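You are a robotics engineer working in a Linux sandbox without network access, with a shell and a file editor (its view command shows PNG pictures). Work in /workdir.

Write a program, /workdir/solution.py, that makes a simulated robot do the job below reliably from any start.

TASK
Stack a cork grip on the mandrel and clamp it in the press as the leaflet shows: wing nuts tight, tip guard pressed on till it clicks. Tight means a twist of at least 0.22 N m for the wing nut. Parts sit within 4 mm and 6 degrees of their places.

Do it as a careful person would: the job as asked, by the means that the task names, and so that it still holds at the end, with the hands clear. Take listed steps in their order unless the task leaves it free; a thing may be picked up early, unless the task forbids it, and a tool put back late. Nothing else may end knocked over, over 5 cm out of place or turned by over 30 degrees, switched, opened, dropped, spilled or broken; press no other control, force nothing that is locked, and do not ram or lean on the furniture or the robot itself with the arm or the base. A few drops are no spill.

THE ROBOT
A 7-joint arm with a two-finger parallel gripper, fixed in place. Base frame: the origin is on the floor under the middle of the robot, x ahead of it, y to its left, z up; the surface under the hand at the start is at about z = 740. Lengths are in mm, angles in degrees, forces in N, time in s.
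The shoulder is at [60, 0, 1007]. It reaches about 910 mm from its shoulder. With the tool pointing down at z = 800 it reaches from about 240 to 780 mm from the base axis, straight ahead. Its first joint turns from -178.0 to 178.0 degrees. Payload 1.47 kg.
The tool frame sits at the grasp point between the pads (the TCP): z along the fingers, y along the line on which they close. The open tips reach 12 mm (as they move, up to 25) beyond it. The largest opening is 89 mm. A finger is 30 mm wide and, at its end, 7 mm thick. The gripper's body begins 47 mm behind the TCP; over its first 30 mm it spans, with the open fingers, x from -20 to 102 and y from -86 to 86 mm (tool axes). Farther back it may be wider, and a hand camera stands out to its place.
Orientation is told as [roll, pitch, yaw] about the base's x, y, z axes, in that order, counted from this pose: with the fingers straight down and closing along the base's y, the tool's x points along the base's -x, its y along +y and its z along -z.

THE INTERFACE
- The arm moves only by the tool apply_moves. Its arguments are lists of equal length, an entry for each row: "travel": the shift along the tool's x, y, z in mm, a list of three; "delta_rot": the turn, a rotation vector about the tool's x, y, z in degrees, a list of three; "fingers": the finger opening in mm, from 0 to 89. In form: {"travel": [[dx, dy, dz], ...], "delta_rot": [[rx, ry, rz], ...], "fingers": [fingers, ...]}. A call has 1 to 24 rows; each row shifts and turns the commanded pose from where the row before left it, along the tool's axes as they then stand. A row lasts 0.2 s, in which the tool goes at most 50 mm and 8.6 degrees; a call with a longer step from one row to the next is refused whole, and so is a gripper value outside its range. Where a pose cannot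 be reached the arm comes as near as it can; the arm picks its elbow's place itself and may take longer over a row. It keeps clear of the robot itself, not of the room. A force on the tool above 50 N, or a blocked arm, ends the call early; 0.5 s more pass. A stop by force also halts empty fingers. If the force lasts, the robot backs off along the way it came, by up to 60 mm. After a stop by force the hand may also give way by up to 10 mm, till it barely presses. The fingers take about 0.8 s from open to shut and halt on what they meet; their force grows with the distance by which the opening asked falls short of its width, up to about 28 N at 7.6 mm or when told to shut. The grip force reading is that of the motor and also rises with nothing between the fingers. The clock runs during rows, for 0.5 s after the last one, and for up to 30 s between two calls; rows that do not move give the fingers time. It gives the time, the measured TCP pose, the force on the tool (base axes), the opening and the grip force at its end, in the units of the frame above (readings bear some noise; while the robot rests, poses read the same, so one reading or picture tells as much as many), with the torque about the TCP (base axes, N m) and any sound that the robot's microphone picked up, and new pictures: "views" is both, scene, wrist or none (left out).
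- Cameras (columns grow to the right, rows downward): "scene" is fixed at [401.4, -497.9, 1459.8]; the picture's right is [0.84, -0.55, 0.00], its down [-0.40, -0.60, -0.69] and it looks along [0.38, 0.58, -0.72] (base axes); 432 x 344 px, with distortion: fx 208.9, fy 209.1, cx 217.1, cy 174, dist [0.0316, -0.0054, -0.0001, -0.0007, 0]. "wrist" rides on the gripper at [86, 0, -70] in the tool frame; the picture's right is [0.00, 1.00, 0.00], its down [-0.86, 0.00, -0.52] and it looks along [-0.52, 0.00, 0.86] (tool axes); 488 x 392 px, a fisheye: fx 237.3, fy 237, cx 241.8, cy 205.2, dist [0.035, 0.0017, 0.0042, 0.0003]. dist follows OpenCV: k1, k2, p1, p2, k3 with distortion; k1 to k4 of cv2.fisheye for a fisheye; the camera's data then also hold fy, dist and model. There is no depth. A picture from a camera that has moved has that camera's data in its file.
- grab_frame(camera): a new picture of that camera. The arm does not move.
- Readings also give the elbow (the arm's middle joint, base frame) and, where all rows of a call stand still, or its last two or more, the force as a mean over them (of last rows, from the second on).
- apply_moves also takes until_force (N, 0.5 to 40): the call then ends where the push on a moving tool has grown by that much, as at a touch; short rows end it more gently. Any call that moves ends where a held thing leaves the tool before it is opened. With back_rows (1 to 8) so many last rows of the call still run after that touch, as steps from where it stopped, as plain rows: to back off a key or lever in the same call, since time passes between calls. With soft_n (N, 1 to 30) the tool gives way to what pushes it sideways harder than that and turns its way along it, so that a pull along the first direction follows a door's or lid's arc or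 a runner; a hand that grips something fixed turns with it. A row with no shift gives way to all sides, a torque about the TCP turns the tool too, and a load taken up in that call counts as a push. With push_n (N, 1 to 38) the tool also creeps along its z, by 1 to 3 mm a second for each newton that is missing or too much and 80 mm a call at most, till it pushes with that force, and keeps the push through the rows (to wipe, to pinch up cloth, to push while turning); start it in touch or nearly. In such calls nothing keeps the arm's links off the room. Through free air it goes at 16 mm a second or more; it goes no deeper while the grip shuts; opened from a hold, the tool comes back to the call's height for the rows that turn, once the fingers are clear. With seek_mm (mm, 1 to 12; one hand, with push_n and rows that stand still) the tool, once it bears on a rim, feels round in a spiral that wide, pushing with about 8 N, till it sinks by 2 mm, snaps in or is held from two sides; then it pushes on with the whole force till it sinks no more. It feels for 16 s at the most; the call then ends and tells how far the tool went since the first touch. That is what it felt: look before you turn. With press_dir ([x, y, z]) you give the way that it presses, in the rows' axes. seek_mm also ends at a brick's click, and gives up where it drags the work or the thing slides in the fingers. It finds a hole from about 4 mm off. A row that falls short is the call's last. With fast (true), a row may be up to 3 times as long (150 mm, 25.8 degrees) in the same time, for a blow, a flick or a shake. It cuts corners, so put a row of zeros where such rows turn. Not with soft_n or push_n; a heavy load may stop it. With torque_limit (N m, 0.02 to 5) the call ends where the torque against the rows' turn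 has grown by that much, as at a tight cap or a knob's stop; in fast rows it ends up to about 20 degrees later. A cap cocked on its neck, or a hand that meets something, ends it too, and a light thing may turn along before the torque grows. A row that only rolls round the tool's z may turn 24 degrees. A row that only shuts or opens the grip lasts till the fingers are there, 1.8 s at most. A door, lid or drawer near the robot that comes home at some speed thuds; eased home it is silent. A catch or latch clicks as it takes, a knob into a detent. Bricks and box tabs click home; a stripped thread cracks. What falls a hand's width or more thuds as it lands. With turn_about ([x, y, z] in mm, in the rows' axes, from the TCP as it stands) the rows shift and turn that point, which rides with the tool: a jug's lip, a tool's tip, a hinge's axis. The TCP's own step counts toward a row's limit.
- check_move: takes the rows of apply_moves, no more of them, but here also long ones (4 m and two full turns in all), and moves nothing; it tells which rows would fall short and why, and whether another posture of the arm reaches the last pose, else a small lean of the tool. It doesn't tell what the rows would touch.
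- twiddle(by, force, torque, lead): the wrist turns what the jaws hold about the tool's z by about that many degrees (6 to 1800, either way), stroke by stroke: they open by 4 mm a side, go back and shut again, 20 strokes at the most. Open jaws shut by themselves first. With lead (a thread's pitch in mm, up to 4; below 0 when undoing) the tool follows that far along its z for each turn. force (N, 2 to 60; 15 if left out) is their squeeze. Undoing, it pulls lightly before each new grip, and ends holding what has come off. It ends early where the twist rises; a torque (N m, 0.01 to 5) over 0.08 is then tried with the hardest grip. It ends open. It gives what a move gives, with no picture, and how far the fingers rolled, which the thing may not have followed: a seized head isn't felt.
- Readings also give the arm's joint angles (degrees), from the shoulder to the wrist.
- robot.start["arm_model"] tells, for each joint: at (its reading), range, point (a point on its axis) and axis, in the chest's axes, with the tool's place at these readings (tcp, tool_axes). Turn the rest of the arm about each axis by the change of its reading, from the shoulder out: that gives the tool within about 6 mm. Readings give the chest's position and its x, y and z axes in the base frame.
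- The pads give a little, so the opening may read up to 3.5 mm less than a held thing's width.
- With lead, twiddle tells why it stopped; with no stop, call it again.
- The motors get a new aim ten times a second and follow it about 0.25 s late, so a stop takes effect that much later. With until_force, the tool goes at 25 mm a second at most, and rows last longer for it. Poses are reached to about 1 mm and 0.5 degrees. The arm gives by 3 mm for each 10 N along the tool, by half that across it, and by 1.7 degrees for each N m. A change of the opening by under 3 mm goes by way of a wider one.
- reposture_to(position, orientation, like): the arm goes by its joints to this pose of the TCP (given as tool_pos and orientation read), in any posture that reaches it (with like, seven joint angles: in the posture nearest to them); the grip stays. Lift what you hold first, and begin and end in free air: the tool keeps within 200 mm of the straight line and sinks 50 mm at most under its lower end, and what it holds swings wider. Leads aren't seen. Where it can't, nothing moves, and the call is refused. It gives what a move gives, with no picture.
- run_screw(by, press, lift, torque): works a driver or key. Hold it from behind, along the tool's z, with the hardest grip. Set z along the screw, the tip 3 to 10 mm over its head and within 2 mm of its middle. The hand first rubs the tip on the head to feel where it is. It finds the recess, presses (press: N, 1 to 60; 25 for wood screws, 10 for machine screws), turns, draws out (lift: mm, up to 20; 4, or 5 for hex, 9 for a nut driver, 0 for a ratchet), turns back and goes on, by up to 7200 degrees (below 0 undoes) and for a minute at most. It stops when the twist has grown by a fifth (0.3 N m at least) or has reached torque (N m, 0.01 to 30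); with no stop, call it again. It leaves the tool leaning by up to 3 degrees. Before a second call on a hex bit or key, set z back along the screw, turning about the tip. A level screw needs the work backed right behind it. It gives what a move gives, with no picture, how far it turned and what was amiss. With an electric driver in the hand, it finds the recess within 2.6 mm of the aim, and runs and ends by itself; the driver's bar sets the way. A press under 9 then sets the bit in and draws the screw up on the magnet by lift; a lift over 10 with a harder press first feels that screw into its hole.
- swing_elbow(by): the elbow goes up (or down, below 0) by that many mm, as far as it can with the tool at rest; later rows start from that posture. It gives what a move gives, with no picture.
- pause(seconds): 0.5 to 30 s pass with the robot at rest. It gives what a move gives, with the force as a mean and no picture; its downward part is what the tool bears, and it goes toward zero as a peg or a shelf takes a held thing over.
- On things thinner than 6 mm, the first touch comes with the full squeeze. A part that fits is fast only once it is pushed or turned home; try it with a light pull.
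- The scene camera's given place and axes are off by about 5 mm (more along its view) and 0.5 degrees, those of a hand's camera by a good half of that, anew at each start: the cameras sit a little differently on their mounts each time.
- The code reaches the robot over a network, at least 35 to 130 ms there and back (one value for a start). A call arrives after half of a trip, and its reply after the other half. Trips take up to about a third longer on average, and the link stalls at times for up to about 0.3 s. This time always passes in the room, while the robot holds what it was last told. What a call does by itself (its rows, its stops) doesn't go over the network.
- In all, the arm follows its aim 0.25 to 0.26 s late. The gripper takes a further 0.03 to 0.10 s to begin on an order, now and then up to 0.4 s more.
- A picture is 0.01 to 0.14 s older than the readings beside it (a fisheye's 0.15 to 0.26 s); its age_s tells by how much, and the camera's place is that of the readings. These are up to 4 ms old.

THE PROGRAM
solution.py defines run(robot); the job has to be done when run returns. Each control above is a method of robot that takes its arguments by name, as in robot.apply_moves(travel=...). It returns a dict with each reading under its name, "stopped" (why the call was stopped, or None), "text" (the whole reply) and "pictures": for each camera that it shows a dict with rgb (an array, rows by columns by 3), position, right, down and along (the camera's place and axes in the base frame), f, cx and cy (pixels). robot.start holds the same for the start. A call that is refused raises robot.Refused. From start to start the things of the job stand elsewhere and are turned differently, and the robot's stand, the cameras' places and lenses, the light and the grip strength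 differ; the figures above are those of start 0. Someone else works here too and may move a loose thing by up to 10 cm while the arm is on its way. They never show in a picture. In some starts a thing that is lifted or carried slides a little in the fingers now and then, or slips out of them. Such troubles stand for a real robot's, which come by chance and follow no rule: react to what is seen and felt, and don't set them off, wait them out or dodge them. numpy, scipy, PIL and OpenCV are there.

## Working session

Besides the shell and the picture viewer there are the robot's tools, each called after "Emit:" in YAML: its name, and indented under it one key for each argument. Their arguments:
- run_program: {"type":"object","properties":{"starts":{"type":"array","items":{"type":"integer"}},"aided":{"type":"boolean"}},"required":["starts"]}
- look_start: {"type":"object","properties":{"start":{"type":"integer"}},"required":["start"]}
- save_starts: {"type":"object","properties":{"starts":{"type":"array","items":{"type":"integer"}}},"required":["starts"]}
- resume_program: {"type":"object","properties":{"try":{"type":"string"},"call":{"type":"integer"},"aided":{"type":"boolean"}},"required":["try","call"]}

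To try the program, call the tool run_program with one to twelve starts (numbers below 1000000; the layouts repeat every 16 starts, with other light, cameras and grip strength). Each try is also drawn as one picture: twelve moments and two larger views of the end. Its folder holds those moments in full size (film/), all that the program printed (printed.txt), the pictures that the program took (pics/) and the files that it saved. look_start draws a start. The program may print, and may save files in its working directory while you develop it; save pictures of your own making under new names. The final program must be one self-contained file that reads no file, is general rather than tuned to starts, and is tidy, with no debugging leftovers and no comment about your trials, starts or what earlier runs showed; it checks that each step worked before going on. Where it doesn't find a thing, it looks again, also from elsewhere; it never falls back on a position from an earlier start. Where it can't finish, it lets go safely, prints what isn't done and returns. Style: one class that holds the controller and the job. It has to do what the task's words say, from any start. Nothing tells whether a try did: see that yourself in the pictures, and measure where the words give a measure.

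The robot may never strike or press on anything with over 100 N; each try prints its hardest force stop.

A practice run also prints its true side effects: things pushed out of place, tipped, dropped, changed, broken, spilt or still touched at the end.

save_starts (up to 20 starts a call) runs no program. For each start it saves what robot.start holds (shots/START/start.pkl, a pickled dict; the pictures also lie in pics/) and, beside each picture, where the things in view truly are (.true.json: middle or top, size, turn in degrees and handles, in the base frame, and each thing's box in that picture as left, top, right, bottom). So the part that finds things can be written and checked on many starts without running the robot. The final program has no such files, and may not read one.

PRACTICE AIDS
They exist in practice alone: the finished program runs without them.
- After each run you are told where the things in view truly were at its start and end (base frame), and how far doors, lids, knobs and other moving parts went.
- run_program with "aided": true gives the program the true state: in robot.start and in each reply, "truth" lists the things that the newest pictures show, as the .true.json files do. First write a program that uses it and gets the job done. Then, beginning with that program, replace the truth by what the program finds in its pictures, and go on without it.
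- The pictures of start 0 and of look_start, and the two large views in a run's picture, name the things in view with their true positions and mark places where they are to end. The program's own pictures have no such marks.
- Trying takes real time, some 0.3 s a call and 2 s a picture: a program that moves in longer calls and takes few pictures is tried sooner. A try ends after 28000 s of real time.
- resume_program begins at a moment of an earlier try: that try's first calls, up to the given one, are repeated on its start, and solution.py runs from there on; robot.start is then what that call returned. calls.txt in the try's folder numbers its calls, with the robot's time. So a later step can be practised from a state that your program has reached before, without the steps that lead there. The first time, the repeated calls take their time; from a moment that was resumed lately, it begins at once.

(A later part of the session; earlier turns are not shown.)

Emit:
run_program:
  starts: [0,1,2,3,4,5,6,7]
  aided: true

```text
start 0: the program ran to its end; ended at 27 s after 10 calls; force stops 0; side effects: none; picture: runs/023_start0/film.png
truly, at the start (base frame, mm): steel mandrel middle [731.0, 198.0, 851.0], turned 90.0 degrees; black cork ring middle [664.0, 267.0, 746.0], turned -89.0 degrees; red cork ring middle [643.0, -374.0, 746.0], turned -79.0 degrees; plain cork ring middle [766.0, 159.0, 746.0], turned 92.0 degrees; plain cork ring middle [497.0, 28.0, 746.0], turned -106.0 degrees; long cork ring middle [689.0, 83.0, 753.0], turned 4.0 degrees; green cork ring middle [721.0, -28.0, 746.0], turned 134.0 degrees; long cork ring middle [444.0, -3.0, 753.0], turned -173.0 degrees; plain cork ring middle [606.0, 233.0, 746.0], turned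 -105.0 degrees; red cork ring middle [418.0, -94.0, 746.0], turned -139.0 degrees; black cork ring middle [676.0, 349.0, 746.0], turned 50.0 degrees; press bar middle [521.0, -184.0, 747.0], turned 12.0 degrees; wing nut middle [508.0, 160.0, 750.0], turned 52.0 degrees; wing nut middle [730.0, -289.0, 750.0], turned 12.0 degrees; tip guard middle [306.0, -232.0, 749.0], turned 137.0 degrees
truly, at the end (base frame, mm): black cork ring middle [664.0, 267.0, 746.0], turned -89.0 degrees; red cork ring middle [643.0, -374.0, 746.0], turned -79.0 degrees; plain cork ring middle [766.0, 159.0, 746.0], turned 92.0 degrees; plain cork ring middle [497.0, 28.0, 746.0], turned -106.0 degrees; long cork ring middle [689.0, 83.0, 753.0], turned 4.0 degrees; green cork ring middle [721.0, -28.0, 746.0], turned 134.0 degrees; long cork ring middle [444.0, -3.0, 753.0], turned -173.0 degrees; plain cork ring middle [606.0, 233.0, 746.0], turned -105.0 degrees; red cork ring middle [418.0, -94.0, 746.0], turned -139.0 degrees; press bar middle [521.0, -184.0, 747.0], turned 12.0 degrees; wing nut middle [508.0, 160.0, 750.0], turned 52.0 degrees; wing nut middle [730.0, -289.0, 750.0], turned 12.0 degrees; tip guard middle [306.0, -232.0, 749.0], turned 137.0 degrees; cork grip leaflet middle [869.0, -254.0, 873.0], turned -91.0 degrees
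 t 4.8 [430.7, 0.7, 1031.0] [-0.1, 15.1, 179.9] F [-0.4, -0.3, 0.0] T [-0.03, -0.03, -0.02] gap 88.6 0.0  {'mean force': [0.29, -0.16, -0.51]}
 t 7.2 [337.9, -266.5, 1030.9] [0.2, 14.8, 142.2] F [-0.2, 0.1, 0.1] T [0.0, 0.02, -0.03] gap 88.6 0.1  {'mean force': [-0.04, -0.45, 0.1]}
 t 9.5 [608.9, -322.4, 1029.8] [-0.1, 24.1, 152.1] F [-0.1, 0.1, 0.4] T [-0.01, 0.01, 0.01] gap 88.6 0.2  {'mean force': [0.44, -0.21, 0.2]}
 t 12.1 [718.9, -0.8, 1030.2] [-0.3, 26.0, 179.8] F [0.1, 0.1, 1.1] T [0.03, -0.01, -0.01] gap 88.6 0.0  {'mean force': [0.23, 0.44, -0.25]}
 t 14.7 [609.0, 324.3, 1030.9] [0.1, 23.8, -152.1] F [0.2, 0.0, 0.2] T [-0.04, 0.01, 0.05] gap 88.6 0.1  {'mean force': [-0.12, 0.18, -0.19]}
 t 17.0 [338.2, 266.3, 1029.3] [-0.1, 15.0, -142.1] F [0.3, -0.4, 0.7] T [-0.01, -0.03, -0.03] gap 88.6 0.0  {'mean force': [-0.52, -0.21, -0.03]}
 t 19.6 [560.5, 131.4, 999.7] [-0.1, 10.0, -79.9] F [-0.7, 0.1, 0.4] T [-0.05, 0.0, -0.03] gap 88.6 0.1  {'mean force': [0.18, -0.15, -0.35]}
 t 23.1 [599.2, 0.7, 1000.0] [0.2, 0.0, 179.9] F [0.5, -0.5, 0.3] T [0.04, -0.01, -0.01] gap 88.6 0.2  {'mean force': [-0.16, -0.25, 0.14]}
 t 26.7 [560.1, -130.1, 999.0] [0.0, 9.9, 80.0] F [-0.7, 1.0, 0.5] T [-0.02, -0.02, -0.01] gap 88.6 0.2  {'mean force': [0.16, 0.02, 0.2]}
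50.827357053756714

start 1: the program ran to its end; ended at 27 s after 10 calls; force stops 0; side effects: none; picture: runs/023_start1/film.png
truly, at the start (base frame, mm): steel mandrel middle [731.0, 148.0, 851.0], turned 90.0 degrees; black cork ring middle [673.0, 46.0, 746.0], turned -20.0 degrees; red cork ring middle [771.0, -81.0, 746.0], turned 28.0 degrees; plain cork ring middle [437.0, 50.0, 746.0], turned -160.0 degrees; plain cork ring middle [502.0, -278.0, 746.0], turned -83.0 degrees; long cork ring middle [868.0, 154.0, 753.0], turned 62.0 degrees; green cork ring middle [819.0, -23.0, 746.0], turned -91.0 degrees; long cork ring middle [785.0, 76.0, 753.0], turned 74.0 degrees; plain cork ring middle [585.0, 145.0, 746.0], turned 39.0 degrees; red cork ring middle [709.0, -41.0, 746.0], turned 157.0 degrees; black cork ring middle [723.0, 275.0, 746.0], turned -174.0 degrees; press bar middle [703.0, -263.0, 747.0], turned 88.0 degrees; wing nut middle [490.0, 220.0, 750.0], turned -59.0 degrees; wing nut middle [444.0, -299.0, 750.0], turned 2.0 degrees; tip guard middle [493.0, -75.0, 749.0], turned -137.0 degrees
truly, at the end (base frame, mm): steel mandrel middle [731.0, 148.0, 851.0], turned 90.0 degrees; black cork ring middle [673.0, 46.0, 746.0], turned -20.0 degrees; red cork ring middle [771.0, -81.0, 746.0], turned 28.0 degrees; plain cork ring middle [437.0, 50.0, 746.0], turned -160.0 degrees; plain cork ring middle [502.0, -278.0, 746.0], turned -83.0 degrees; long cork ring middle [868.0, 154.0, 753.0], turned 62.0 degrees; green cork ring middle [819.0, -23.0, 746.0], turned -91.0 degrees; long cork ring middle [785.0, 76.0, 753.0], turned 74.0 degrees; plain cork ring middle [585.0, 145.0, 746.0], turned 39.0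 degrees; red cork ring middle [709.0, -41.0, 746.0], turned 157.0 degrees; black cork ring middle [723.0, 275.0, 746.0], turned -174.0 degrees; press bar middle [703.0, -263.0, 747.0], turned 88.0 degrees; wing nut middle [490.0, 220.0, 750.0], turned -59.0 degrees; wing nut middle [444.0, -299.0, 750.0], turned 2.0 degrees; tip guard middle [493.0, -75.0, 749.0], turned -137.0 degrees; cork grip leaflet middle [912.0, -318.0, 873.0], turned -88.0 degrees
 t 5.2 [430.5, -0.3, 1029.4] [-0.2, 14.8, -180.0] F [0.6, -0.5, -0.5] T [-0.03, -0.01, 0.0] gap 88.7 0.1  {'mean force': [0.27, -0.21, -0.68]}
 t 7.7 [339.3, -264.9, 1027.8] [0.0, 15.0, 141.9] F [0.2, 0.3, 0.0] T [0.0, 0.0, -0.03] gap 88.7 0.1  {'mean force': [-0.37, -0.44, -0.14]}
 t 10.1 [609.9, -322.7, 1029.1] [0.0, 23.9, 152.3] F [0.2, 0.2, -0.3] T [0.03, 0.03, -0.02] gap 88.7 0.0  {'mean force': [0.71, -0.7, 0.23]}
 t 12.6 [719.9, 1.8, 1029.1] [-0.2, 26.0, 179.9] F [-0.4, 0.2, 0.0] T [-0.02, 0.0, -0.01] gap 88.7 0.2  {'mean force': [0.02, 0.18, 0.19]}
 t 15.2 [609.9, 326.6, 1030.3] [-0.1, 24.0, -151.8] F [0.1, -0.2, 0.0] T [-0.02, -0.01, 0.01] gap 88.7 0.1  {'mean force': [0.03, 0.18, 0.07]}
 t 17.6 [338.1, 264.3, 1031.4] [0.0, 15.0, -141.8] F [0.5, 0.5, 0.0] T [0.02, 0.01, 0.02] gap 88.7 0.0  {'mean force': [-0.87, 0.06, 0.01]}
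 t 20.2 [560.1, 130.7, 1001.0] [0.0, 10.0, -79.9] F [-0.5, 0.1, -0.2] T [0.01, 0.0, 0.0] gap 88.7 0.0  {'mean force': [0.34, -0.18, 0.0]}
 t 23.7 [599.6, 1.2, 999.2] [-0.1, 0.2, -179.7] F [0.6, -0.3, -0.3] T [0.01, -0.04, -0.01] gap 88.7 0.1  {'mean force': [-0.04, 0.14, -0.15]}
 t 27.3 [559.6, -130.5, 999.9] [0.3, 9.8, 80.2] F [0.4, 0.0, 0.7] T [0.02, 0.02, -0.03] gap 88.7 0.1  {'mean force': [-0.04, -0.08, -0.07]}
48.669819593429565

start 2: the program ran to its end; ended at 28 s after 10 calls; force stops 0; side effects: none; picture: runs/023_start2/film.png
truly, at the start (base frame, mm): steel mandrel middle [731.0, 198.0, 851.0], turned 90.0 degrees; black cork ring middle [747.0, 101.0, 746.0], turned 75.0 degrees; red cork ring middle [376.0, -105.0, 746.0], turned -171.0 degrees; plain cork ring middle [525.0, 330.0, 746.0], turned 45.0 degrees; plain cork ring middle [512.0, 42.0, 746.0], turned -4.0 degrees; long cork ring middle [679.0, 277.0, 753.0], turned 138.0 degrees; green cork ring middle [585.0, -264.0, 746.0], turned 114.0 degrees; long cork ring middle [628.0, 471.0, 753.0], turned 173.0 degrees; plain cork ring middle [505.0, 267.0, 746.0], turned 72.0 degrees; red cork ring middle [392.0, -389.0, 746.0], turned -162.0 degrees; black cork ring middle [804.0, 4.0, 746.0], turned 63.0 degrees; press bar middle [714.0, -277.0, 747.0], turned 100.0 degrees; wing nut middle [619.0, 377.0, 750.0], turned -55.0 degrees; wing nut middle [643.0, -109.0, 750.0], turned 37.0 degrees; tip guard middle [466.0, -3.0, 749.0], turned -47.0 degrees
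truly, at the end (base frame, mm): steel mandrel middle [731.0, 198.0, 851.0], turned 90.0 degrees; black cork ring middle [747.0, 101.0, 746.0], turned 75.0 degrees; red cork ring middle [376.0, -105.0, 746.0], turned -171.0 degrees; plain cork ring middle [525.0, 330.0, 746.0], turned 45.0 degrees; plain cork ring middle [512.0, 42.0, 746.0], turned -4.0 degrees; long cork ring middle [679.0, 277.0, 753.0], turned 138.0 degrees; green cork ring middle [585.0, -264.0, 746.0], turned 114.0 degrees; long cork ring middle [628.0, 471.0, 753.0], turned 173.0 degrees; plain cork ring middle [505.0, 267.0, 746.0], turned 72.0 degrees; red cork ring middle [392.0, -389.0, 746.0], turned -162.0 degrees; black cork ring middle [804.0, 4.0, 746.0], turned 63.0 degrees; press bar middle [714.0, -277.0, 747.0], turned 100.0 degrees; wing nut middle [619.0, 377.0, 750.0], turned -55.0 degrees; wing nut middle [643.0, -109.0, 750.0], turned 37.0 degrees; tip guard middle [466.0, -3.0, 749.0], turned -47.0 degrees; cork grip leaflet middle [891.0, -290.0, 873.0], turned -93.0 degrees
 t 5.0 [430.2, -0.7, 1029.0] [-0.2, 15.1, 180.0] F [-0.1, -0.1, -0.4] T [0.0, -0.03, 0.01] gap 88.8 0.2  {'mean force': [0.49, -0.08, -0.48]}
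 t 7.5 [342.1, -266.3, 1030.7] [-0.1, 15.0, 141.9] F [-0.8, 0.5, 0.2] T [-0.03, -0.01, 0.01] gap 88.8 0.0  {'mean force': [-0.4, -0.73, -0.02]}
 t 9.9 [609.3, -324.6, 1030.3] [-0.2, 24.1, 152.1] F [-0.1, -0.1, 0.4] T [0.01, -0.01, -0.03] gap 88.8 0.1  {'mean force': [1.04, -0.12, -0.06]}
 t 12.6 [720.4, -0.6, 1031.0] [0.0, 25.9, -180.0] F [-0.5, 0.2, 0.3] T [0.0, -0.02, -0.01] gap 88.8 0.1  {'mean force': [0.35, 0.25, -0.17]}
 t 15.3 [609.5, 323.7, 1029.6] [-0.2, 24.1, -152.1] F [0.1, -0.2, -0.4] T [-0.02, 0.0, 0.01] gap 88.8 0.1  {'mean force': [-0.25, 0.48, 0.2]}
 t 17.8 [339.1, 261.9, 1028.4] [0.0, 15.0, -141.9] F [-0.4, 0.6, 0.1] T [0.01, -0.01, 0.01] gap 88.8 0.0  {'mean force': [-0.53, 0.0, -0.25]}
 t 20.4 [560.0, 129.2, 1000.8] [-0.2, 10.0, -80.0] F [-0.2, 0.6, 0.1] T [0.02, -0.03, 0.01] gap 88.8 0.1  {'mean force': [0.18, -0.19, -0.37]}
 t 24.1 [599.3, -0.0, 999.8] [-0.1, 0.1, -180.0] F [0.2, 0.2, -0.2] T [0.01, 0.04, 0.01] gap 88.8 0.2  {'mean force': [0.04, -0.03, 0.17]}
 t 27.8 [559.7, -129.9, 1000.2] [0.0, 9.9, 80.2] F [0.2, -0.4, 0.1] T [-0.02, -0.01, 0.01] gap 88.8 0.0  {'mean force': [-0.35, 0.2, -0.06]}
36.33550024032593

start 3: the program ran to its end; ended at 28 s after 10 calls; force stops 0; side effects: none; picture: runs/023_start3/film.png
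truly, at the start (base frame, mm): steel mandrel middle [781.0, 148.0, 851.0], turned 90.0 degrees; black cork ring middle [844.0, 255.0, 746.0], turned 0.0 degrees; red cork ring middle [517.0, -130.0, 746.0], turned 170.0 degrees; plain cork ring middle [448.0, -56.0, 746.0], turned -133.0 degrees; plain cork ring middle [702.0, -201.0, 746.0], turned 58.0 degrees; long cork ring middle [681.0, 159.0, 753.0], turned 120.0 degrees; green cork ring middle [761.0, -62.0, 746.0], turned 94.0 degrees; long cork ring middle [525.0, 82.0, 753.0], turned 136.0 degrees; plain cork ring middle [580.0, 304.0, 746.0], turned -163.0 degrees; red cork ring middle [629.0, -283.0, 746.0], turned 15.0 degrees; press bar middle [683.0, -405.0, 747.0], turned 87.0 degrees; wing nut middle [559.0, -13.0, 750.0], turned 158.0 degrees; wing nut middle [485.0, -302.0, 750.0], turned -104.0 degrees; tip guard middle [628.0, -330.0, 749.0], turned 11.0 degrees
truly, at the end (base frame, mm): steel mandrel middle [781.0, 148.0, 851.0], turned 90.0 degrees; black cork ring middle [844.0, 255.0, 746.0], turned 0.0 degrees; red cork ring middle [517.0, -130.0, 746.0], turned 170.0 degrees; plain cork ring middle [448.0, -56.0, 746.0], turned -133.0 degrees; plain cork ring middle [702.0, -201.0, 746.0], turned 58.0 degrees; long cork ring middle [681.0, 159.0, 753.0], turned 120.0 degrees; green cork ring middle [761.0, -62.0, 746.0], turned 94.0 degrees; long cork ring middle [525.0, 82.0, 753.0], turned 136.0 degrees; plain cork ring middle [580.0, 304.0, 746.0], turned -163.0 degrees; red cork ring middle [629.0, -283.0, 746.0], turned 15.0 degrees; press bar middle [683.0, -405.0, 747.0], turned 87.0 degrees; wing nut middle [559.0, -13.0, 750.0], turned 158.0 degrees; wing nut middle [485.0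, -302.0, 750.0], turned -104.0 degrees; tip guard middle [628.0, -330.0, 749.0], turned 11.0 degrees; cork grip leaflet middle [899.0, -371.0, 873.0], turned -92.0 degrees
 t 4.9 [428.9, 1.0, 1031.4] [0.1, 15.1, -179.8] F [0.2, -0.5, -0.2] T [-0.01, 0.0, 0.02] gap 88.8 0.0  {'mean force': [0.37, 0.05, -0.39]}
 t 7.4 [337.8, -264.8, 1028.7] [0.0, 14.9, 142.0] F [-0.9, 0.4, -0.3] T [0.01, 0.0, 0.01] gap 88.8 0.0  {'mean force': [0.09, -0.57, -0.14]}
 t 9.8 [610.6, -321.8, 1029.9] [0.1, 23.8, 152.2] F [0.4, 0.1, -0.2] T [-0.03, 0.01, -0.03] gap 88.8 0.1  {'mean force': [0.46, -0.27, -0.1]}
 t 12.5 [719.9, 2.8, 1027.3] [-0.1, 26.0, 179.9] F [0.0, 0.2, -0.2] T [0.01, -0.01, 0.0] gap 88.8 0.0  {'mean force': [0.33, 0.57, -0.07]}
 t 15.1 [608.2, 325.5, 1030.0] [-0.1, 23.9, -152.1] F [0.2, 0.4, -0.4] T [0.03, 0.0, 0.02] gap 88.8 0.1  {'mean force': [-0.09, 0.87, -0.34]}
 t 17.6 [337.7, 266.1, 1029.6] [0.0, 15.0, -142.2] F [-0.4, 0.3, -1.3] T [0.02, -0.02, 0.01] gap 88.8 0.0  {'mean force': [-0.55, 0.06, 0.22]}
 t 20.2 [559.5, 129.6, 999.7] [0.1, 9.9, -80.0] F [0.3, 0.2, -0.3] T [0.0, 0.04, 0.0] gap 88.8 0.1  {'mean force': [0.57, 0.13, -0.18]}
 t 23.8 [599.8, -0.5, 1000.7] [-0.2, 0.1, -179.8] F [-0.8, 0.0, 0.0] T [0.02, -0.04, 0.0] gap 88.8 0.0  {'mean force': [-0.16, 0.03, -0.07]}
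 t 27.5 [559.5, -128.6, 998.6] [0.2, 9.8, 80.2] F [0.0, 0.5, 0.5] T [0.0, -0.01, -0.01] gap 88.8 0.0  {'mean force': [0.18, 0.08, -0.12]}
35.76583933830261

start 4: the program ran to its end; ended at 27 s after 10 calls; force stops 0; side effects: none; picture: runs/023_start4/film.png
truly, at the start (base frame, mm): steel mandrel middle [731.0, 198.0, 851.0], turned 90.0 degrees; black cork ring middle [737.0, 54.0, 746.0], turned 54.0 degrees; red cork ring middle [609.0, 200.0, 746.0], turned 84.0 degrees; plain cork ring middle [705.0, 390.0, 746.0], turned 18.0 degrees; plain cork ring middle [501.0, -72.0, 746.0], turned 166.0 degrees; long cork ring middle [558.0, 409.0, 753.0], turned -69.0 degrees; green cork ring middle [540.0, 213.0, 746.0], turned 66.0 degrees; long cork ring middle [829.0, 320.0, 753.0], turned 61.0 degrees; plain cork ring middle [695.0, 298.0, 746.0], turned -13.0 degrees; red cork ring middle [585.0, -374.0, 746.0], turned 138.0 degrees; black cork ring middle [709.0, -29.0, 746.0], turned -108.0 degrees; press bar middle [692.0, -193.0, 747.0], turned 100.0 degrees; wing nut middle [494.0, 20.0, 750.0], turned -98.0 degrees; wing nut middle [529.0, -128.0, 750.0], turned 69.0 degrees; tip guard middle [620.0, -147.0, 749.0], turned 85.0 degrees
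truly, at the end (base frame, mm): steel mandrel middle [731.0, 198.0, 851.0], turned 90.0 degrees; black cork ring middle [737.0, 54.0, 746.0], turned 54.0 degrees; red cork ring middle [609.0, 200.0, 746.0], turned 84.0 degrees; plain cork ring middle [705.0, 390.0, 746.0], turned 18.0 degrees; plain cork ring middle [501.0, -72.0, 746.0], turned 166.0 degrees; long cork ring middle [558.0, 409.0, 753.0], turned -69.0 degrees; green cork ring middle [540.0, 213.0, 746.0], turned 66.0 degrees; long cork ring middle [829.0, 320.0, 753.0], turned 61.0 degrees; plain cork ring middle [695.0, 298.0, 746.0], turned -13.0 degrees; red cork ring middle [585.0, -374.0, 746.0], turned 138.0 degrees; black cork ring middle [709.0, -29.0, 746.0], turned -108.0 degrees; press bar middle [692.0, -193.0, 747.0], turned 100.0 degrees; wing nut middle [494.0, 20.0, 750.0], turned -98.0 degrees; wing nut middle [529.0, -128.0, 750.0], turned 69.0 degrees; tip guard middle [620.0, -147.0, 749.0], turned 85.0 degrees; cork grip leaflet middle [880.0, -339.0, 873.0], turned -84.0 degrees
 t 4.6 [430.1, 0.8, 1029.9] [-0.1, 14.9, -179.9] F [-0.6, -0.3, -0.1] T [-0.02, -0.01, -0.01] gap 89.0 0.0  {'mean force': [0.1, 0.07, -0.13]}
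 t 7.0 [339.2, -266.0, 1030.5] [0.2, 14.9, 142.2] F [-0.4, 0.6, -0.7] T [0.02, 0.01, -0.02] gap 89.0 0.0  {'mean force': [-0.13, -0.27, -0.08]}
 t 9.4 [609.2, -324.5, 1030.3] [0.2, 23.8, 151.9] F [0.6, -0.1, -0.7] T [-0.02, -0.03, 0.02] gap 89.0 0.0  {'mean force': [0.39, -0.26, 0.19]}
 t 12.1 [720.1, 0.8, 1030.5] [-0.1, 26.1, -179.9] F [0.1, -0.5, -0.4] T [-0.02, -0.01, 0.0] gap 89.0 0.0  {'mean force': [0.17, 0.47, -0.25]}
 t 14.7 [608.8, 324.7, 1029.9] [0.1, 24.1, -152.1] F [-0.7, -0.2, 0.5] T [0.02, 0.03, 0.02] gap 89.0 0.1  {'mean force': [0.04, 0.37, -0.11]}
 t 17.1 [339.1, 264.9, 1030.3] [0.0, 14.9, -141.9] F [-0.1, 0.8, 0.2] T [0.0, -0.03, 0.0] gap 89.0 0.1  {'mean force': [-0.82, -0.29, -0.03]}
 t 19.8 [559.7, 130.5, 999.5] [0.1, 9.9, -80.0] F [0.0, 0.3, 0.2] T [0.02, -0.01, 0.02] gap 89.0 0.0  {'mean force': [0.33, -0.33, 0.38]}
 t 23.4 [600.3, -0.2, 999.6] [0.0, 0.1, 180.0] F [0.1, -0.8, -0.2] T [0.01, -0.03, -0.01] gap 89.0 0.1  {'mean force': [0.08, -0.1, 0.06]}
 t 27.1 [559.2, -129.3, 1000.4] [0.0, 9.9, 80.2] F [-0.3, 0.7, -0.3] T [-0.01, 0.04, -0.02] gap 89.0 0.1  {'mean force': [-0.24, -0.34, 0.05]}
46.14516496658325

start 5: the program ran to its end; ended at 27 s after 10 calls; force stops 0; side effects: none; picture: runs/023_start5/film.png
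truly, at the start (base frame, mm): steel mandrel middle [731.0, 98.0, 851.0], turned 90.0 degrees; black cork ring middle [494.0, 293.0, 746.0], turned 136.0 degrees; red cork ring middle [589.0, -390.0, 746.0], turned -65.0 degrees; plain cork ring middle [711.0, 209.0, 746.0], turned 126.0 degrees; plain cork ring middle [674.0, -176.0, 746.0], turned -110.0 degrees; long cork ring middle [638.0, 165.0, 753.0], turned 15.0 degrees; green cork ring middle [799.0, -84.0, 746.0], turned 0.0 degrees; long cork ring middle [735.0, -34.0, 753.0], turned -71.0 degrees; plain cork ring middle [499.0, 83.0, 746.0], turned -154.0 degrees; red cork ring middle [536.0, -294.0, 746.0], turned -171.0 degrees; black cork ring middle [788.0, 151.0, 746.0], turned -66.0 degrees; press bar middle [405.0, -162.0, 747.0], turned 133.0 degrees; wing nut middle [492.0, 17.0, 750.0], turned 110.0 degrees; wing nut middle [712.0, -117.0, 750.0], turned -58.0 degrees
truly, at the end (base frame, mm): steel mandrel middle [731.0, 98.0, 851.0], turned 90.0 degrees; black cork ring middle [494.0, 293.0, 746.0], turned 136.0 degrees; red cork ring middle [589.0, -390.0, 746.0], turned -65.0 degrees; plain cork ring middle [711.0, 209.0, 746.0], turned 126.0 degrees; plain cork ring middle [674.0, -176.0, 746.0], turned -110.0 degrees; long cork ring middle [638.0, 165.0, 753.0], turned 15.0 degrees; green cork ring middle [799.0, -84.0, 746.0], turned 0.0 degrees; long cork ring middle [735.0, -34.0, 753.0], turned -71.0 degrees; plain cork ring middle [499.0, 83.0, 746.0], turned -154.0 degrees; red cork ring middle [536.0, -294.0, 746.0], turned -171.0 degrees; black cork ring middle [788.0, 151.0, 746.0], turned -66.0 degrees; press bar middle [405.0, -162.0, 747.0], turned 133.0 degrees;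 wing nut middle [492.0, 17.0, 750.0], turned 110.0 degrees; wing nut middle [712.0, -117.0, 750.0], turned -58.0 degrees; tip guard middle [663.0, -114.0, 749.0], turned 137.0 degrees; cork grip leaflet middle [881.0, -390.0, 873.0], turned -87.0 degrees
 t 4.6 [431.6, 0.6, 1027.9] [0.1, 14.8, -179.8] F [0.3, 0.2, 0.0] T [0.0, 0.03, 0.0] gap 88.7 0.0  {'mean force': [0.07, -0.32, -0.32]}
 t 7.1 [339.0, -263.0, 1028.5] [-0.1, 15.0, 142.0] F [0.2, 0.0, 0.3] T [0.02, -0.03, -0.01] gap 88.7 0.0  {'mean force': [-0.02, -0.55, -0.28]}
 t 9.5 [608.5, -323.6, 1027.7] [0.1, 24.1, 152.1] F [0.0, -0.5, 0.5] T [0.0, -0.03, -0.03] gap 88.7 0.0  {'mean force': [0.51, 0.27, 0.29]}
 t 12.3 [722.0, -2.8, 1029.1] [0.1, 26.0, 179.9] F [-0.7, -0.2, 0.1] T [0.02, -0.03, 0.02] gap 88.7 0.0  {'mean force': [0.31, 0.38, 0.34]}
 t 14.9 [608.9, 320.4, 1028.7] [-0.1, 24.0, -152.2] F [0.1, -0.7, 0.1] T [0.01, 0.0, 0.01] gap 88.7 0.0  {'mean force': [0.06, 0.32, -0.01]}
 t 17.3 [339.5, 268.2, 1030.7] [0.0, 14.8, -142.1] F [-0.5, -1.1, -0.8] T [0.01, 0.02, 0.01] gap 88.7 0.0  {'mean force': [-0.86, -0.07, -0.31]}
 t 20.0 [555.9, 130.7, 999.5] [0.0, 10.1, -80.1] F [-0.3, 0.8, 0.6] T [0.0, 0.0, 0.02] gap 88.7 0.0  {'mean force': [0.44, -0.31, -0.18]}
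 t 23.6 [603.1, -0.5, 1001.1] [-0.2, -0.1, -179.8] F [-0.3, 0.0, 0.1] T [0.01, 0.01, 0.0] gap 88.7 0.1  {'mean force': [0.15, 0.05, 0.16]}
 t 27.2 [565.1, -129.4, 1001.4] [0.0, 10.3, 80.2] F [-0.6, -0.1, -0.5] T [0.05, -0.02, 0.0] gap 88.7 0.2  {'mean force': [-0.19, -0.32, -0.18]}
36.01699924468994

start 6: the program ran to its end; ended at 28 s after 10 calls; force stops 0; side effects: none; picture: runs/023_start6/film.png
truly, at the start (base frame, mm): steel mandrel middle [731.0, 198.0, 851.0], turned 90.0 degrees; black cork ring middle [779.0, 76.0, 746.0], turned 164.0 degrees; red cork ring middle [418.0, 28.0, 746.0], turned -140.0 degrees; plain cork ring middle [529.0, -41.0, 746.0], turned 139.0 degrees; plain cork ring middle [482.0, 19.0, 746.0], turned 24.0 degrees; long cork ring middle [328.0, 239.0, 753.0], turned 63.0 degrees; green cork ring middle [635.0, -399.0, 746.0], turned 61.0 degrees; long cork ring middle [680.0, 351.0, 753.0], turned -70.0 degrees; plain cork ring middle [418.0, 159.0, 746.0], turned 41.0 degrees; red cork ring middle [703.0, -166.0, 746.0], turned -170.0 degrees; black cork ring middle [718.0, 106.0, 746.0], turned -94.0 degrees; press bar middle [433.0, -272.0, 747.0], turned 110.0 degrees; wing nut middle [564.0, 365.0, 750.0], turned 174.0 degrees; wing nut middle [688.0, -8.0, 750.0], turned 20.0 degrees; tip guard middle [534.0, -316.0, 749.0], turned -23.0 degrees
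truly, at the end (base frame, mm): steel mandrel middle [731.0, 198.0, 851.0], turned 90.0 degrees; black cork ring middle [779.0, 76.0, 746.0], turned 164.0 degrees; red cork ring middle [418.0, 28.0, 746.0], turned -140.0 degrees; plain cork ring middle [529.0, -41.0, 746.0], turned 139.0 degrees; plain cork ring middle [482.0, 19.0, 746.0], turned 24.0 degrees; long cork ring middle [328.0, 239.0, 753.0], turned 63.0 degrees; green cork ring middle [635.0, -399.0, 746.0], turned 61.0 degrees; long cork ring middle [680.0, 351.0, 753.0], turned -70.0 degrees; plain cork ring middle [418.0, 159.0, 746.0], turned 41.0 degrees; red cork ring middle [703.0, -166.0, 746.0], turned -170.0 degrees; black cork ring middle [718.0, 106.0, 746.0], turned -94.0 degrees; press bar middle [433.0, -272.0, 747.0], turned 110.0 degrees; wing nut middle [564.0, 365.0, 750.0], turned 174.0 degrees; wing nut middle [688.0, -8.0, 750.0], turned 20.0 degrees; tip guard middle [534.0, -316.0, 749.0], turned -23.0 degrees; cork grip leaflet middle [881.0, -322.0, 873.0], turned -95.0 degrees
 t 5.1 [426.9, -1.6, 1028.3] [-0.2, 14.8, -180.0] F [0.2, -0.1, -0.4] T [0.06, 0.02, 0.01] gap 88.7 0.1  {'mean force': [0.51, 0.05, -0.13]}
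 t 7.5 [340.3, -264.8, 1028.0] [0.0, 15.1, 142.2] F [0.6, -0.2, 0.0] T [-0.02, -0.01, -0.01] gap 88.7 0.1  {'mean force': [-0.35, -0.59, 0.02]}
 t 10.0 [609.5, -321.2, 1028.6] [0.2, 23.9, 152.0] F [0.2, -0.4, 0.6] T [-0.04, 0.03, 0.02] gap 88.7 0.1  {'mean force': [0.27, -0.08, 0.1]}
 t 12.7 [720.1, 2.2, 1029.9] [0.1, 26.0, 180.0] F [-0.2, 0.3, -0.5] T [-0.04, 0.02, -0.05] gap 88.7 0.0  {'mean force': [0.56, 0.99, -0.08]}
 t 15.3 [610.0, 324.4, 1030.5] [0.1, 23.8, -152.1] F [-0.5, -0.3, -0.3] T [-0.02, 0.01, -0.03] gap 88.7 0.0  {'mean force': [0.08, 0.54, -0.3]}
 t 17.7 [339.0, 265.4, 1029.8] [-0.1, 15.1, -142.1] F [-0.2, -0.4, -0.1] T [0.03, -0.02, 0.01] gap 88.7 0.0  {'mean force': [-0.66, -0.3, -0.06]}
 t 20.4 [560.8, 130.0, 998.2] [0.1, 10.0, -79.9] F [-0.2, 0.2, 0.5] T [0.0, 0.0, 0.01] gap 88.7 0.1  {'mean force': [0.25, -0.24, -0.24]}
 t 24.0 [599.5, -0.4, 1000.2] [-0.1, 0.0, -179.9] F [0.8, 0.6, -0.7] T [0.03, 0.03, 0.03] gap 88.7 0.1  {'mean force': [0.07, -0.31, 0.16]}
 t 27.6 [560.7, -130.2, 1000.3] [0.1, 10.0, 80.1] F [0.5, -0.1, -0.6] T [0.02, 0.0, 0.02] gap 88.7 0.0  {'mean force': [-0.14, -0.52, 0.01]}
35.094175815582275

start 7: the program ran to its end; ended at 27 s after 10 calls; force stops 0; side effects: none; picture: runs/023_start7/film.png
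truly, at the start (base frame, mm): steel mandrel middle [731.0, 248.0, 851.0], turned 90.0 degrees; black cork ring middle [510.0, 84.0, 746.0], turned 156.0 degrees; red cork ring middle [511.0, 158.0, 746.0], turned 82.0 degrees; plain cork ring middle [569.0, 374.0, 746.0], turned -27.0 degrees; plain cork ring middle [522.0, 13.0, 746.0], turned 166.0 degrees; long cork ring middle [661.0, 252.0, 753.0], turned -159.0 degrees; green cork ring middle [791.0, 163.0, 746.0], turned 94.0 degrees; long cork ring middle [529.0, 218.0, 753.0], turned -38.0 degrees; plain cork ring middle [694.0, 152.0, 746.0], turned 44.0 degrees; red cork ring middle [462.0, -30.0, 746.0], turned -103.0 degrees; black cork ring middle [723.0, -29.0, 746.0], turned 62.0 degrees; press bar middle [520.0, -181.0, 747.0], turned 89.0 degrees; wing nut middle [603.0, 287.0, 750.0], turned -139.0 degrees; wing nut middle [605.0, -70.0, 750.0], turned 157.0 degrees; tip guard middle [456.0, 127.0, 749.0], turned 141.0 degrees
truly, at the end (base frame, mm): steel mandrel middle [731.0, 248.0, 851.0], turned 90.0 degrees; black cork ring middle [510.0, 84.0, 746.0], turned 156.0 degrees; red cork ring middle [511.0, 158.0, 746.0], turned 82.0 degrees; plain cork ring middle [569.0, 374.0, 746.0], turned -27.0 degrees; plain cork ring middle [522.0, 13.0, 746.0], turned 166.0 degrees; long cork ring middle [661.0, 252.0, 753.0], turned -159.0 degrees; green cork ring middle [791.0, 163.0, 746.0], turned 94.0 degrees; long cork ring middle [529.0, 218.0, 753.0], turned -38.0 degrees; plain cork ring middle [694.0, 152.0, 746.0], turned 44.0 degrees; red cork ring middle [462.0, -30.0, 746.0], turned -103.0 degrees; black cork ring middle [723.0, -29.0, 746.0], turned 62.0 degrees; press bar middle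 [520.0, -181.0, 747.0], turned 89.0 degrees; wing nut middle [603.0, 287.0, 750.0], turned -139.0 degrees; wing nut middle [605.0, -70.0, 750.0], turned 157.0 degrees; tip guard middle [456.0, 127.0, 749.0], turned 141.0 degrees; cork grip leaflet middle [810.0, -298.0, 873.0], turned -92.0 degrees
 t 4.8 [430.5, 0.7, 1029.1] [-0.2, 15.0, 179.9] F [0.4, -0.1, -0.2] T [-0.02, 0.0, 0.02] gap 88.7 0.0  {'mean force': [0.04, 0.18, -0.34]}
 t 7.2 [337.5, -266.1, 1030.3] [0.1, 15.1, 142.2] F [-0.3, 0.6, -0.4] T [-0.01, 0.01, -0.04] gap 88.7 0.0  {'mean force': [-0.17, -0.43, -0.15]}
 t 9.6 [610.0, -324.3, 1031.1] [0.1, 24.1, 152.1] F [0.1, -0.1, 0.1] T [0.01, 0.02, 0.01] gap 88.7 0.0  {'mean force': [0.66, -0.38, 0.16]}
 t 12.2 [718.4, -1.4, 1029.6] [-0.1, 26.2, 179.9] F [0.2, 0.5, 0.2] T [0.03, 0.01, -0.01] gap 88.7 0.0  {'mean force': [0.34, 0.57, 0.01]}
 t 14.8 [608.8, 325.1, 1029.5] [0.1, 24.1, -152.1] F [-0.5, 0.1, 0.3] T [-0.03, -0.02, 0.02] gap 88.7 0.1  {'mean force': [0.1, 0.52, 0.35]}
 t 17.1 [339.1, 265.2, 1030.0] [0.0, 15.0, -141.9] F [-0.4, 0.5, 0.2] T [0.0, 0.02, -0.04] gap 88.7 0.0  {'mean force': [-0.75, -0.18, -0.05]}
 t 19.7 [560.4, 130.5, 999.8] [-0.1, 10.1, -80.0] F [1.0, -0.1, 0.0] T [0.01, 0.02, 0.03] gap 88.7 0.0  {'mean force': [0.4, -0.25, -0.04]}
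 t 23.5 [600.0, 0.0, 1000.4] [-0.2, 0.0, -179.9] F [0.4, 0.2, 0.2] T [-0.02, 0.02, 0.02] gap 88.7 0.1  {'mean force': [-0.07, -0.06, -0.05]}
 t 27.1 [560.5, -129.5, 998.6] [0.2, 9.9, 80.0] F [0.0, 0.8, 1.0] T [-0.02, 0.0, 0.0] gap 88.7 0.0  {'mean force': [-0.09, -0.22, -0.42]}
48.529419898986816
```

```bash
cd /workdir; ls -lt --time-style=full-iso runs/*/views.pkl; cat runs/023*/printed.txt
```

```text
-rw-r--r-- 1 agent agent 5194758 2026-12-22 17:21:18.525692073 +0000 runs/023_start2/views.pkl
-rw-r--r-- 1 agent agent 5194595 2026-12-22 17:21:17.808733862 +0000 runs/023_start3/views.pkl
-rw-r--r-- 1 agent agent 5194891 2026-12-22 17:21:16.424770200 +0000 runs/023_start6/views.pkl
-rw-r--r-- 1 agent agent 5194765 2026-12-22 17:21:15.106106307 +0000 runs/023_start5/views.pkl
-rw-r--r-- 1 agent agent 5195041 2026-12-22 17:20:54.512732879 +0000 runs/023_start1/views.pkl
-rw-r--r-- 1 agent agent 5195040 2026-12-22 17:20:54.120732862 +0000 runs/023_start0/views.pkl
-rw-r--r-- 1 agent agent 5194759 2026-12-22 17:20:54.118255435 +0000 runs/023_start7/views.pkl
-rw-r--r-- 1 agent agent 5194326 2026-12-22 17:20:51.016732732 +0000 runs/023_start4/views.pkl
 t 4.8 [430.7, 0.7, 1031.0] [-0.1, 15.1, 179.9] F [-0.4, -0.3, 0.0] T [-0.03, -0.03, -0.02] gap 88.6 0.0  {'mean force': [0.29, -0.16, -0.51]}
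 t 7.2 [337.9, -266.5, 1030.9] [0.2, 14.8, 142.2] F [-0.2, 0.1, 0.1] T [0.0, 0.02, -0.03] gap 88.6 0.1  {'mean force': [-0.04, -0.45, 0.1]}
 t 9.5 [608.9, -322.4, 1029.8] [-0.1, 24.1, 152.1] F [-0.1, 0.1, 0.4] T [-0.01, 0.01, 0.01] gap 88.6 0.2  {'mean force': [0.44, -0.21, 0.2]}
 t 12.1 [718.9, -0.8, 1030.2] [-0.3, 26.0, 179.8] F [0.1, 0.1, 1.1] T [0.03, -0.01, -0.01] gap 88.6 0.0  {'mean force': [0.23, 0.44, -0.25]}
 t 14.7 [609.0, 324.3, 1030.9] [0.1, 23.8, -152.1] F [0.2, 0.0, 0.2] T [-0.04, 0.01, 0.05] gap 88.6 0.1  {'mean force': [-0.12, 0.18, -0.19]}
 t 17.0 [338.2, 266.3, 1029.3] [-0.1, 15.0, -142.1] F [0.3, -0.4, 0.7] T [-0.01, -0.03, -0.03] gap 88.6 0.0  {'mean force': [-0.52, -0.21, -0.03]}
 t 19.6 [560.5, 131.4, 999.7] [-0.1, 10.0, -79.9] F [-0.7, 0.1, 0.4] T [-0.05, 0.0, -0.03] gap 88.6 0.1  {'mean force': [0.18, -0.15, -0.35]}
 t 23.1 [599.2, 0.7, 1000.0] [0.2, 0.0, 179.9] F [0.5, -0.5, 0.3] T [0.04, -0.01, -0.01] gap 88.6 0.2  {'mean force': [-0.16, -0.25, 0.14]}
 t 26.7 [560.1, -130.1, 999.0] [0.0, 9.9, 80.0] F [-0.7, 1.0, 0.5] T [-0.02, -0.02, -0.01] gap 88.6 0.2  {'mean force': [0.16, 0.02, 0.2]}
50.827357053756714
 t 5.2 [430.5, -0.3, 1029.4] [-0.2, 14.8, -180.0] F [0.6, -0.5, -0.5] T [-0.03, -0.01, 0.0] gap 88.7 0.1  {'mean force': [0.27, -0.21, -0.68]}
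 t 7.7 [339.3, -264.9, 1027.8] [0.0, 15.0, 141.9] F [0.2, 0.3, 0.0] T [0.0, 0.0, -0.03] gap 88.7 0.1  {'mean force': [-0.37, -0.44, -0.14]}
 t 10.1 [609.9, -322.7, 1029.1] [0.0, 23.9, 152.3] F [0.2, 0.2, -0.3] T [0.03, 0.03, -0.02] gap 88.7 0.0  {'mean force': [0.71, -0.7, 0.23]}
 t 12.6 [719.9, 1.8, 1029.1] [-0.2, 26.0, 179.9] F [-0.4, 0.2, 0.0] T [-0.02, 0.0, -0.01] gap 88.7 0.2  {'mean force': [0.02, 0.18, 0.19]}
 t 15.2 [609.9, 326.6, 1030.3] [-0.1, 24.0, -151.8] F [0.1, -0.2, 0.0] T [-0.02, -0.01, 0.01] gap 88.7 0.1  {'mean force': [0.03, 0.18, 0.07]}
 t 17.6 [338.1, 264.3, 1031.4] [0.0, 15.0, -141.8] F [0.5, 0.5, 0.0] T [0.02, 0.01, 0.02] gap 88.7 0.0  {'mean force': [-0.87, 0.06, 0.01]}
 t 20.2 [560.1, 130.7, 1001.0] [0.0, 10.0, -79.9] F [-0.5, 0.1, -0.2] T [0.01, 0.0, 0.0] gap 88.7 0.0  {'mean force': [0.34, -0.18, 0.0]}
 t 23.7 [599.6, 1.2, 999.2] [-0.1, 0.2, -179.7] F [0.6, -0.3, -0.3] T [0.01, -0.04, -0.01] gap 88.7 0.1  {'mean force': [-0.04, 0.14, -0.15]}
 t 27.3 [559.6, -130.5, 999.9] [0.3, 9.8, 80.2] F [0.4, 0.0, 0.7] T [0.02, 0.02, -0.03] gap 88.7 0.1  {'mean force': [-0.04, -0.08, -0.07]}
48.669819593429565
 t 5.0 [430.2, -0.7, 1029.0] [-0.2, 15.1, 180.0] F [-0.1, -0.1, -0.4] T [0.0, -0.03, 0.01] gap 88.8 0.2  {'mean force': [0.49, -0.08, -0.48]}
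 t 7.5 [342.1, -266.3, 1030.7] [-0.1, 15.0, 141.9] F [-0.8, 0.5, 0.2] T [-0.03, -0.01, 0.01] gap 88.8 0.0  {'mean force': [-0.4, -0.73, -0.02]}
 t 9.9 [609.3, -324.6, 1030.3] [-0.2, 24.1, 152.1] F [-0.1, -0.1, 0.4] T [0.01, -0.01, -0.03] gap 88.8 0.1  {'mean force': [1.04, -0.12, -0.06]}
 t 12.6 [720.4, -0.6, 1031.0] [0.0, 25.9, -180.0] F [-0.5, 0.2, 0.3] T [0.0, -0.02, -0.01] gap 88.8 0.1  {'mean force': [0.35, 0.25, -0.17]}
 t 15.3 [609.5, 323.7, 1029.6] [-0.2, 24.1, -152.1] F [0.1, -0.2, -0.4] T [-0.02, 0.0, 0.01] gap 88.8 0.1  {'mean force': [-0.25, 0.48, 0.2]}
 t 17.8 [339.1, 261.9, 1028.4] [0.0, 15.0, -141.9] F [-0.4, 0.6, 0.1] T [0.01, -0.01, 0.01] gap 88.8 0.0  {'mean force': [-0.53, 0.0, -0.25]}
 t 20.4 [560.0, 129.2, 1000.8] [-0.2, 10.0, -80.0] F [-0.2, 0.6, 0.1] T [0.02, -0.03, 0.01] gap 88.8 0.1  {'mean force': [0.18, -0.19, -0.37]}
 t 24.1 [599.3, -0.0, 999.8] [-0.1, 0.1, -180.0] F [0.2, 0.2, -0.2] T [0.01, 0.04, 0.01] gap 88.8 0.2  {'mean force': [0.04, -0.03, 0.17]}
 t 27.8 [559.7, -129.9, 1000.2] [0.0, 9.9, 80.2] F [0.2, -0.4, 0.1] T [-0.02, -0.01, 0.01] gap 88.8 0.0  {'mean force': [-0.35, 0.2, -0.06]}
36.33550024032593
 t 4.9 [428.9, 1.0, 1031.4] [0.1, 15.1, -179.8] F [0.2, -0.5, -0.2] T [-0.01, 0.0, 0.02] gap 88.8 0.0  {'mean force': [0.37, 0.05, -0.39]}
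 t 7.4 [337.8, -264.8, 1028.7] [0.0, 14.9, 142.0] F [-0.9, 0.4, -0.3] T [0.01, 0.0, 0.01] gap 88.8 0.0  {'mean force': [0.09, -0.57, -0.14]}
 t 9.8 [610.6, -321.8, 1029.9] [0.1, 23.8, 152.2] F [0.4, 0.1, -0.2] T [-0.03, 0.01, -0.03] gap 88.8 0.1  {'mean force': [0.46, -0.27, -0.1]}
 t 12.5 [719.9, 2.8, 1027.3] [-0.1, 26.0, 179.9] F [0.0, 0.2, -0.2] T [0.01, -0.01, 0.0] gap 88.8 0.0  {'mean force': [0.33, 0.57, -0.07]}
 t 15.1 [608.2, 325.5, 1030.0] [-0.1, 23.9, -152.1] F [0.2, 0.4, -0.4] T [0.03, 0.0, 0.02] gap 88.8 0.1  {'mean force': [-0.09, 0.87, -0.34]}
 t 17.6 [337.7, 266.1, 1029.6] [0.0, 15.0, -142.2] F [-0.4, 0.3, -1.3] T [0.02, -0.02, 0.01] gap 88.8 0.0  {'mean force': [-0.55, 0.06, 0.22]}
 t 20.2 [559.5, 129.6, 999.7] [0.1, 9.9, -80.0] F [0.3, 0.2, -0.3] T [0.0, 0.04, 0.0] gap 88.8 0.1  {'mean force': [0.57, 0.13, -0.18]}
 t 23.8 [599.8, -0.5, 1000.7] [-0.2, 0.1, -179.8] F [-0.8, 0.0, 0.0] T [0.02, -0.04, 0.0] gap 88.8 0.0  {'mean force': [-0.16, 0.03, -0.07]}
 t 27.5 [559.5, -128.6, 998.6] [0.2, 9.8, 80.2] F [0.0, 0.5, 0.5] T [0.0, -0.01, -0.01] gap 88.8 0.0  {'mean force': [0.18, 0.08, -0.12]}
35.76583933830261
 t 4.6 [430.1, 0.8, 1029.9] [-0.1, 14.9, -179.9] F [-0.6, -0.3, -0.1] T [-0.02, -0.01, -0.01] gap 89.0 0.0  {'mean force': [0.1, 0.07, -0.13]}
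 t 7.0 [339.2, -266.0, 1030.5] [0.2, 14.9, 142.2] F [-0.4, 0.6, -0.7] T [0.02, 0.01, -0.02] gap 89.0 0.0  {'mean force': [-0.13, -0.27, -0.08]}
 t 9.4 [609.2, -324.5, 1030.3] [0.2, 23.8, 151.9] F [0.6, -0.1, -0.7] T [-0.02, -0.03, 0.02] gap 89.0 0.0  {'mean force': [0.39, -0.26, 0.19]}
 t 12.1 [720.1, 0.8, 1030.5] [-0.1, 26.1, -179.9] F [0.1, -0.5, -0.4] T [-0.02, -0.01, 0.0] gap 89.0 0.0  {'mean force': [0.17, 0.47, -0.25]}
 t 14.7 [608.8, 324.7, 1029.9] [0.1, 24.1, -152.1] F [-0.7, -0.2, 0.5] T [0.02, 0.03, 0.02] gap 89.0 0.1  {'mean force': [0.04, 0.37, -0.11]}
 t 17.1 [339.1, 264.9, 1030.3] [0.0, 14.9, -141.9] F [-0.1, 0.8, 0.2] T [0.0, -0.03, 0.0] gap 89.0 0.1  {'mean force': [-0.82, -0.29, -0.03]}
 t 19.8 [559.7, 130.5, 999.5] [0.1, 9.9, -80.0] F [0.0, 0.3, 0.2] T [0.02, -0.01, 0.02] gap 89.0 0.0  {'mean force': [0.33, -0.33, 0.38]}
 t 23.4 [600.3, -0.2, 999.6] [0.0, 0.1, 180.0] F [0.1, -0.8, -0.2] T [0.01, -0.03, -0.01] gap 89.0 0.1  {'mean force': [0.08, -0.1, 0.06]}
 t 27.1 [559.2, -129.3, 1000.4] [0.0, 9.9, 80.2] F [-0.3, 0.7, -0.3] T [-0.01, 0.04, -0.02] gap 89.0 0.1  {'mean force': [-0.24, -0.34, 0.05]}
46.14516496658325
 t 4.6 [431.6, 0.6, 1027.9] [0.1, 14.8, -179.8] F [0.3, 0.2, 0.0] T [0.0, 0.03, 0.0] gap 88.7 0.0  {'mean force': [0.07, -0.32, -0.32]}
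 t 7.1 [339.0, -263.0, 1028.5] [-0.1, 15.0, 142.0] F [0.2, 0.0, 0.3] T [0.02, -0.03, -0.01] gap 88.7 0.0  {'mean force': [-0.02, -0.55, -0.28]}
 t 9.5 [608.5, -323.6, 1027.7] [0.1, 24.1, 152.1] F [0.0, -0.5, 0.5] T [0.0, -0.03, -0.03] gap 88.7 0.0  {'mean force': [0.51, 0.27, 0.29]}
 t 12.3 [722.0, -2.8, 1029.1] [0.1, 26.0, 179.9] F [-0.7, -0.2, 0.1] T [0.02, -0.03, 0.02] gap 88.7 0.0  {'mean force': [0.31, 0.38, 0.34]}
 t 14.9 [608.9, 320.4, 1028.7] [-0.1, 24.0, -152.2] F [0.1, -0.7, 0.1] T [0.01, 0.0, 0.01] gap 88.7 0.0  {'mean force': [0.06, 0.32, -0.01]}
 t 17.3 [339.5, 268.2, 1030.7] [0.0, 14.8, -142.1] F [-0.5, -1.1, -0.8] T [0.01, 0.02, 0.01] gap 88.7 0.0  {'mean force': [-0.86, -0.07, -0.31]}
 t 20.0 [555.9, 130.7, 999.5] [0.0, 10.1, -80.1] F [-0.3, 0.8, 0.6] T [0.0, 0.0, 0.02] gap 88.7 0.0  {'mean force': [0.44, -0.31, -0.18]}
 t 23.6 [603.1, -0.5, 1001.1] [-0.2, -0.1, -179.8] F [-0.3, 0.0, 0.1] T [0.01, 0.01, 0.0] gap 88.7 0.1  {'mean force': [0.15, 0.05, 0.16]}
 t 27.2 [565.1, -129.4, 1001.4] [0.0, 10.3, 80.2] F [-0.6, -0.1, -0.5] T [0.05, -0.02, 0.0] gap 88.7 0.2  {'mean force': [-0.19, -0.32, -0.18]}
36.01699924468994
 t 5.1 [426.9, -1.6, 1028.3] [-0.2, 14.8, -180.0] F [0.2, -0.1, -0.4] T [0.06, 0.02, 0.01] gap 88.7 0.1  {'mean force': [0.51, 0.05, -0.13]}
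 t 7.5 [340.3, -264.8, 1028.0] [0.0, 15.1, 142.2] F [0.6, -0.2, 0.0] T [-0.02, -0.01, -0.01] gap 88.7 0.1  {'mean force': [-0.35, -0.59, 0.02]}
 t 10.0 [609.5, -321.2, 1028.6] [0.2, 23.9, 152.0] F [0.2, -0.4, 0.6] T [-0.04, 0.03, 0.02] gap 88.7 0.1  {'mean force': [0.27, -0.08, 0.1]}
 t 12.7 [720.1, 2.2, 1029.9] [0.1, 26.0, 180.0] F [-0.2, 0.3, -0.5] T [-0.04, 0.02, -0.05] gap 88.7 0.0  {'mean force': [0.56, 0.99, -0.08]}
 t 15.3 [610.0, 324.4, 1030.5] [0.1, 23.8, -152.1] F [-0.5, -0.3, -0.3] T [-0.02, 0.01, -0.03] gap 88.7 0.0  {'mean force': [0.08, 0.54, -0.3]}
 t 17.7 [339.0, 265.4, 1029.8] [-0.1, 15.1, -142.1] F [-0.2, -0.4, -0.1] T [0.03, -0.02, 0.01] gap 88.7 0.0  {'mean force': [-0.66, -0.3, -0.06]}
 t 20.4 [560.8, 130.0, 998.2] [0.1, 10.0, -79.9] F [-0.2, 0.2, 0.5] T [0.0, 0.0, 0.01] gap 88.7 0.1  {'mean force': [0.25, -0.24, -0.24]}
 t 24.0 [599.5, -0.4, 1000.2] [-0.1, 0.0, -179.9] F [0.8, 0.6, -0.7] T [0.03, 0.03, 0.03] gap 88.7 0.1  {'mean force': [0.07, -0.31, 0.16]}
 t 27.6 [560.7, -130.2, 1000.3] [0.1, 10.0, 80.1] F [0.5, -0.1, -0.6] T [0.02, 0.0, 0.02] gap 88.7 0.0  {'mean force': [-0.14, -0.52, 0.01]}
35.094175815582275
 t 4.8 [430.5, 0.7, 1029.1] [-0.2, 15.0, 179.9] F [0.4, -0.1, -0.2] T [-0.02, 0.0, 0.02] gap 88.7 0.0  {'mean force': [0.04, 0.18, -0.34]}
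 t 7.2 [337.5, -266.1, 1030.3] [0.1, 15.1, 142.2] F [-0.3, 0.6, -0.4] T [-0.01, 0.01, -0.04] gap 88.7 0.0  {'mean force': [-0.17, -0.43, -0.15]}
 t 9.6 [610.0, -324.3, 1031.1] [0.1, 24.1, 152.1] F [0.1, -0.1, 0.1] T [0.01, 0.02, 0.01] gap 88.7 0.0  {'mean force': [0.66, -0.38, 0.16]}
 t 12.2 [718.4, -1.4, 1029.6] [-0.1, 26.2, 179.9] F [0.2, 0.5, 0.2] T [0.03, 0.01, -0.01] gap 88.7 0.0  {'mean force': [0.34, 0.57, 0.01]}
 t 14.8 [608.8, 325.1, 1029.5] [0.1, 24.1, -152.1] F [-0.5, 0.1, 0.3] T [-0.03, -0.02, 0.02] gap 88.7 0.1  {'mean force': [0.1, 0.52, 0.35]}
 t 17.1 [339.1, 265.2, 1030.0] [0.0, 15.0, -141.9] F [-0.4, 0.5, 0.2] T [0.0, 0.02, -0.04] gap 88.7 0.0  {'mean force': [-0.75, -0.18, -0.05]}
 t 19.7 [560.4, 130.5, 999.8] [-0.1, 10.1, -80.0] F [1.0, -0.1, 0.0] T [0.01, 0.02, 0.03] gap 88.7 0.0  {'mean force': [0.4, -0.25, -0.04]}
 t 23.5 [600.0, 0.0, 1000.4] [-0.2, 0.0, -179.9] F [0.4, 0.2, 0.2] T [-0.02, 0.02, 0.02] gap 88.7 0.1  {'mean force': [-0.07, -0.06, -0.05]}
 t 27.1 [560.5, -129.5, 998.6] [0.2, 9.9, 80.0] F [0.0, 0.8, 1.0] T [-0.02, 0.0, 0.0] gap 88.7 0.0  {'mean force': [-0.09, -0.22, -0.42]}
48.529419898986816
```

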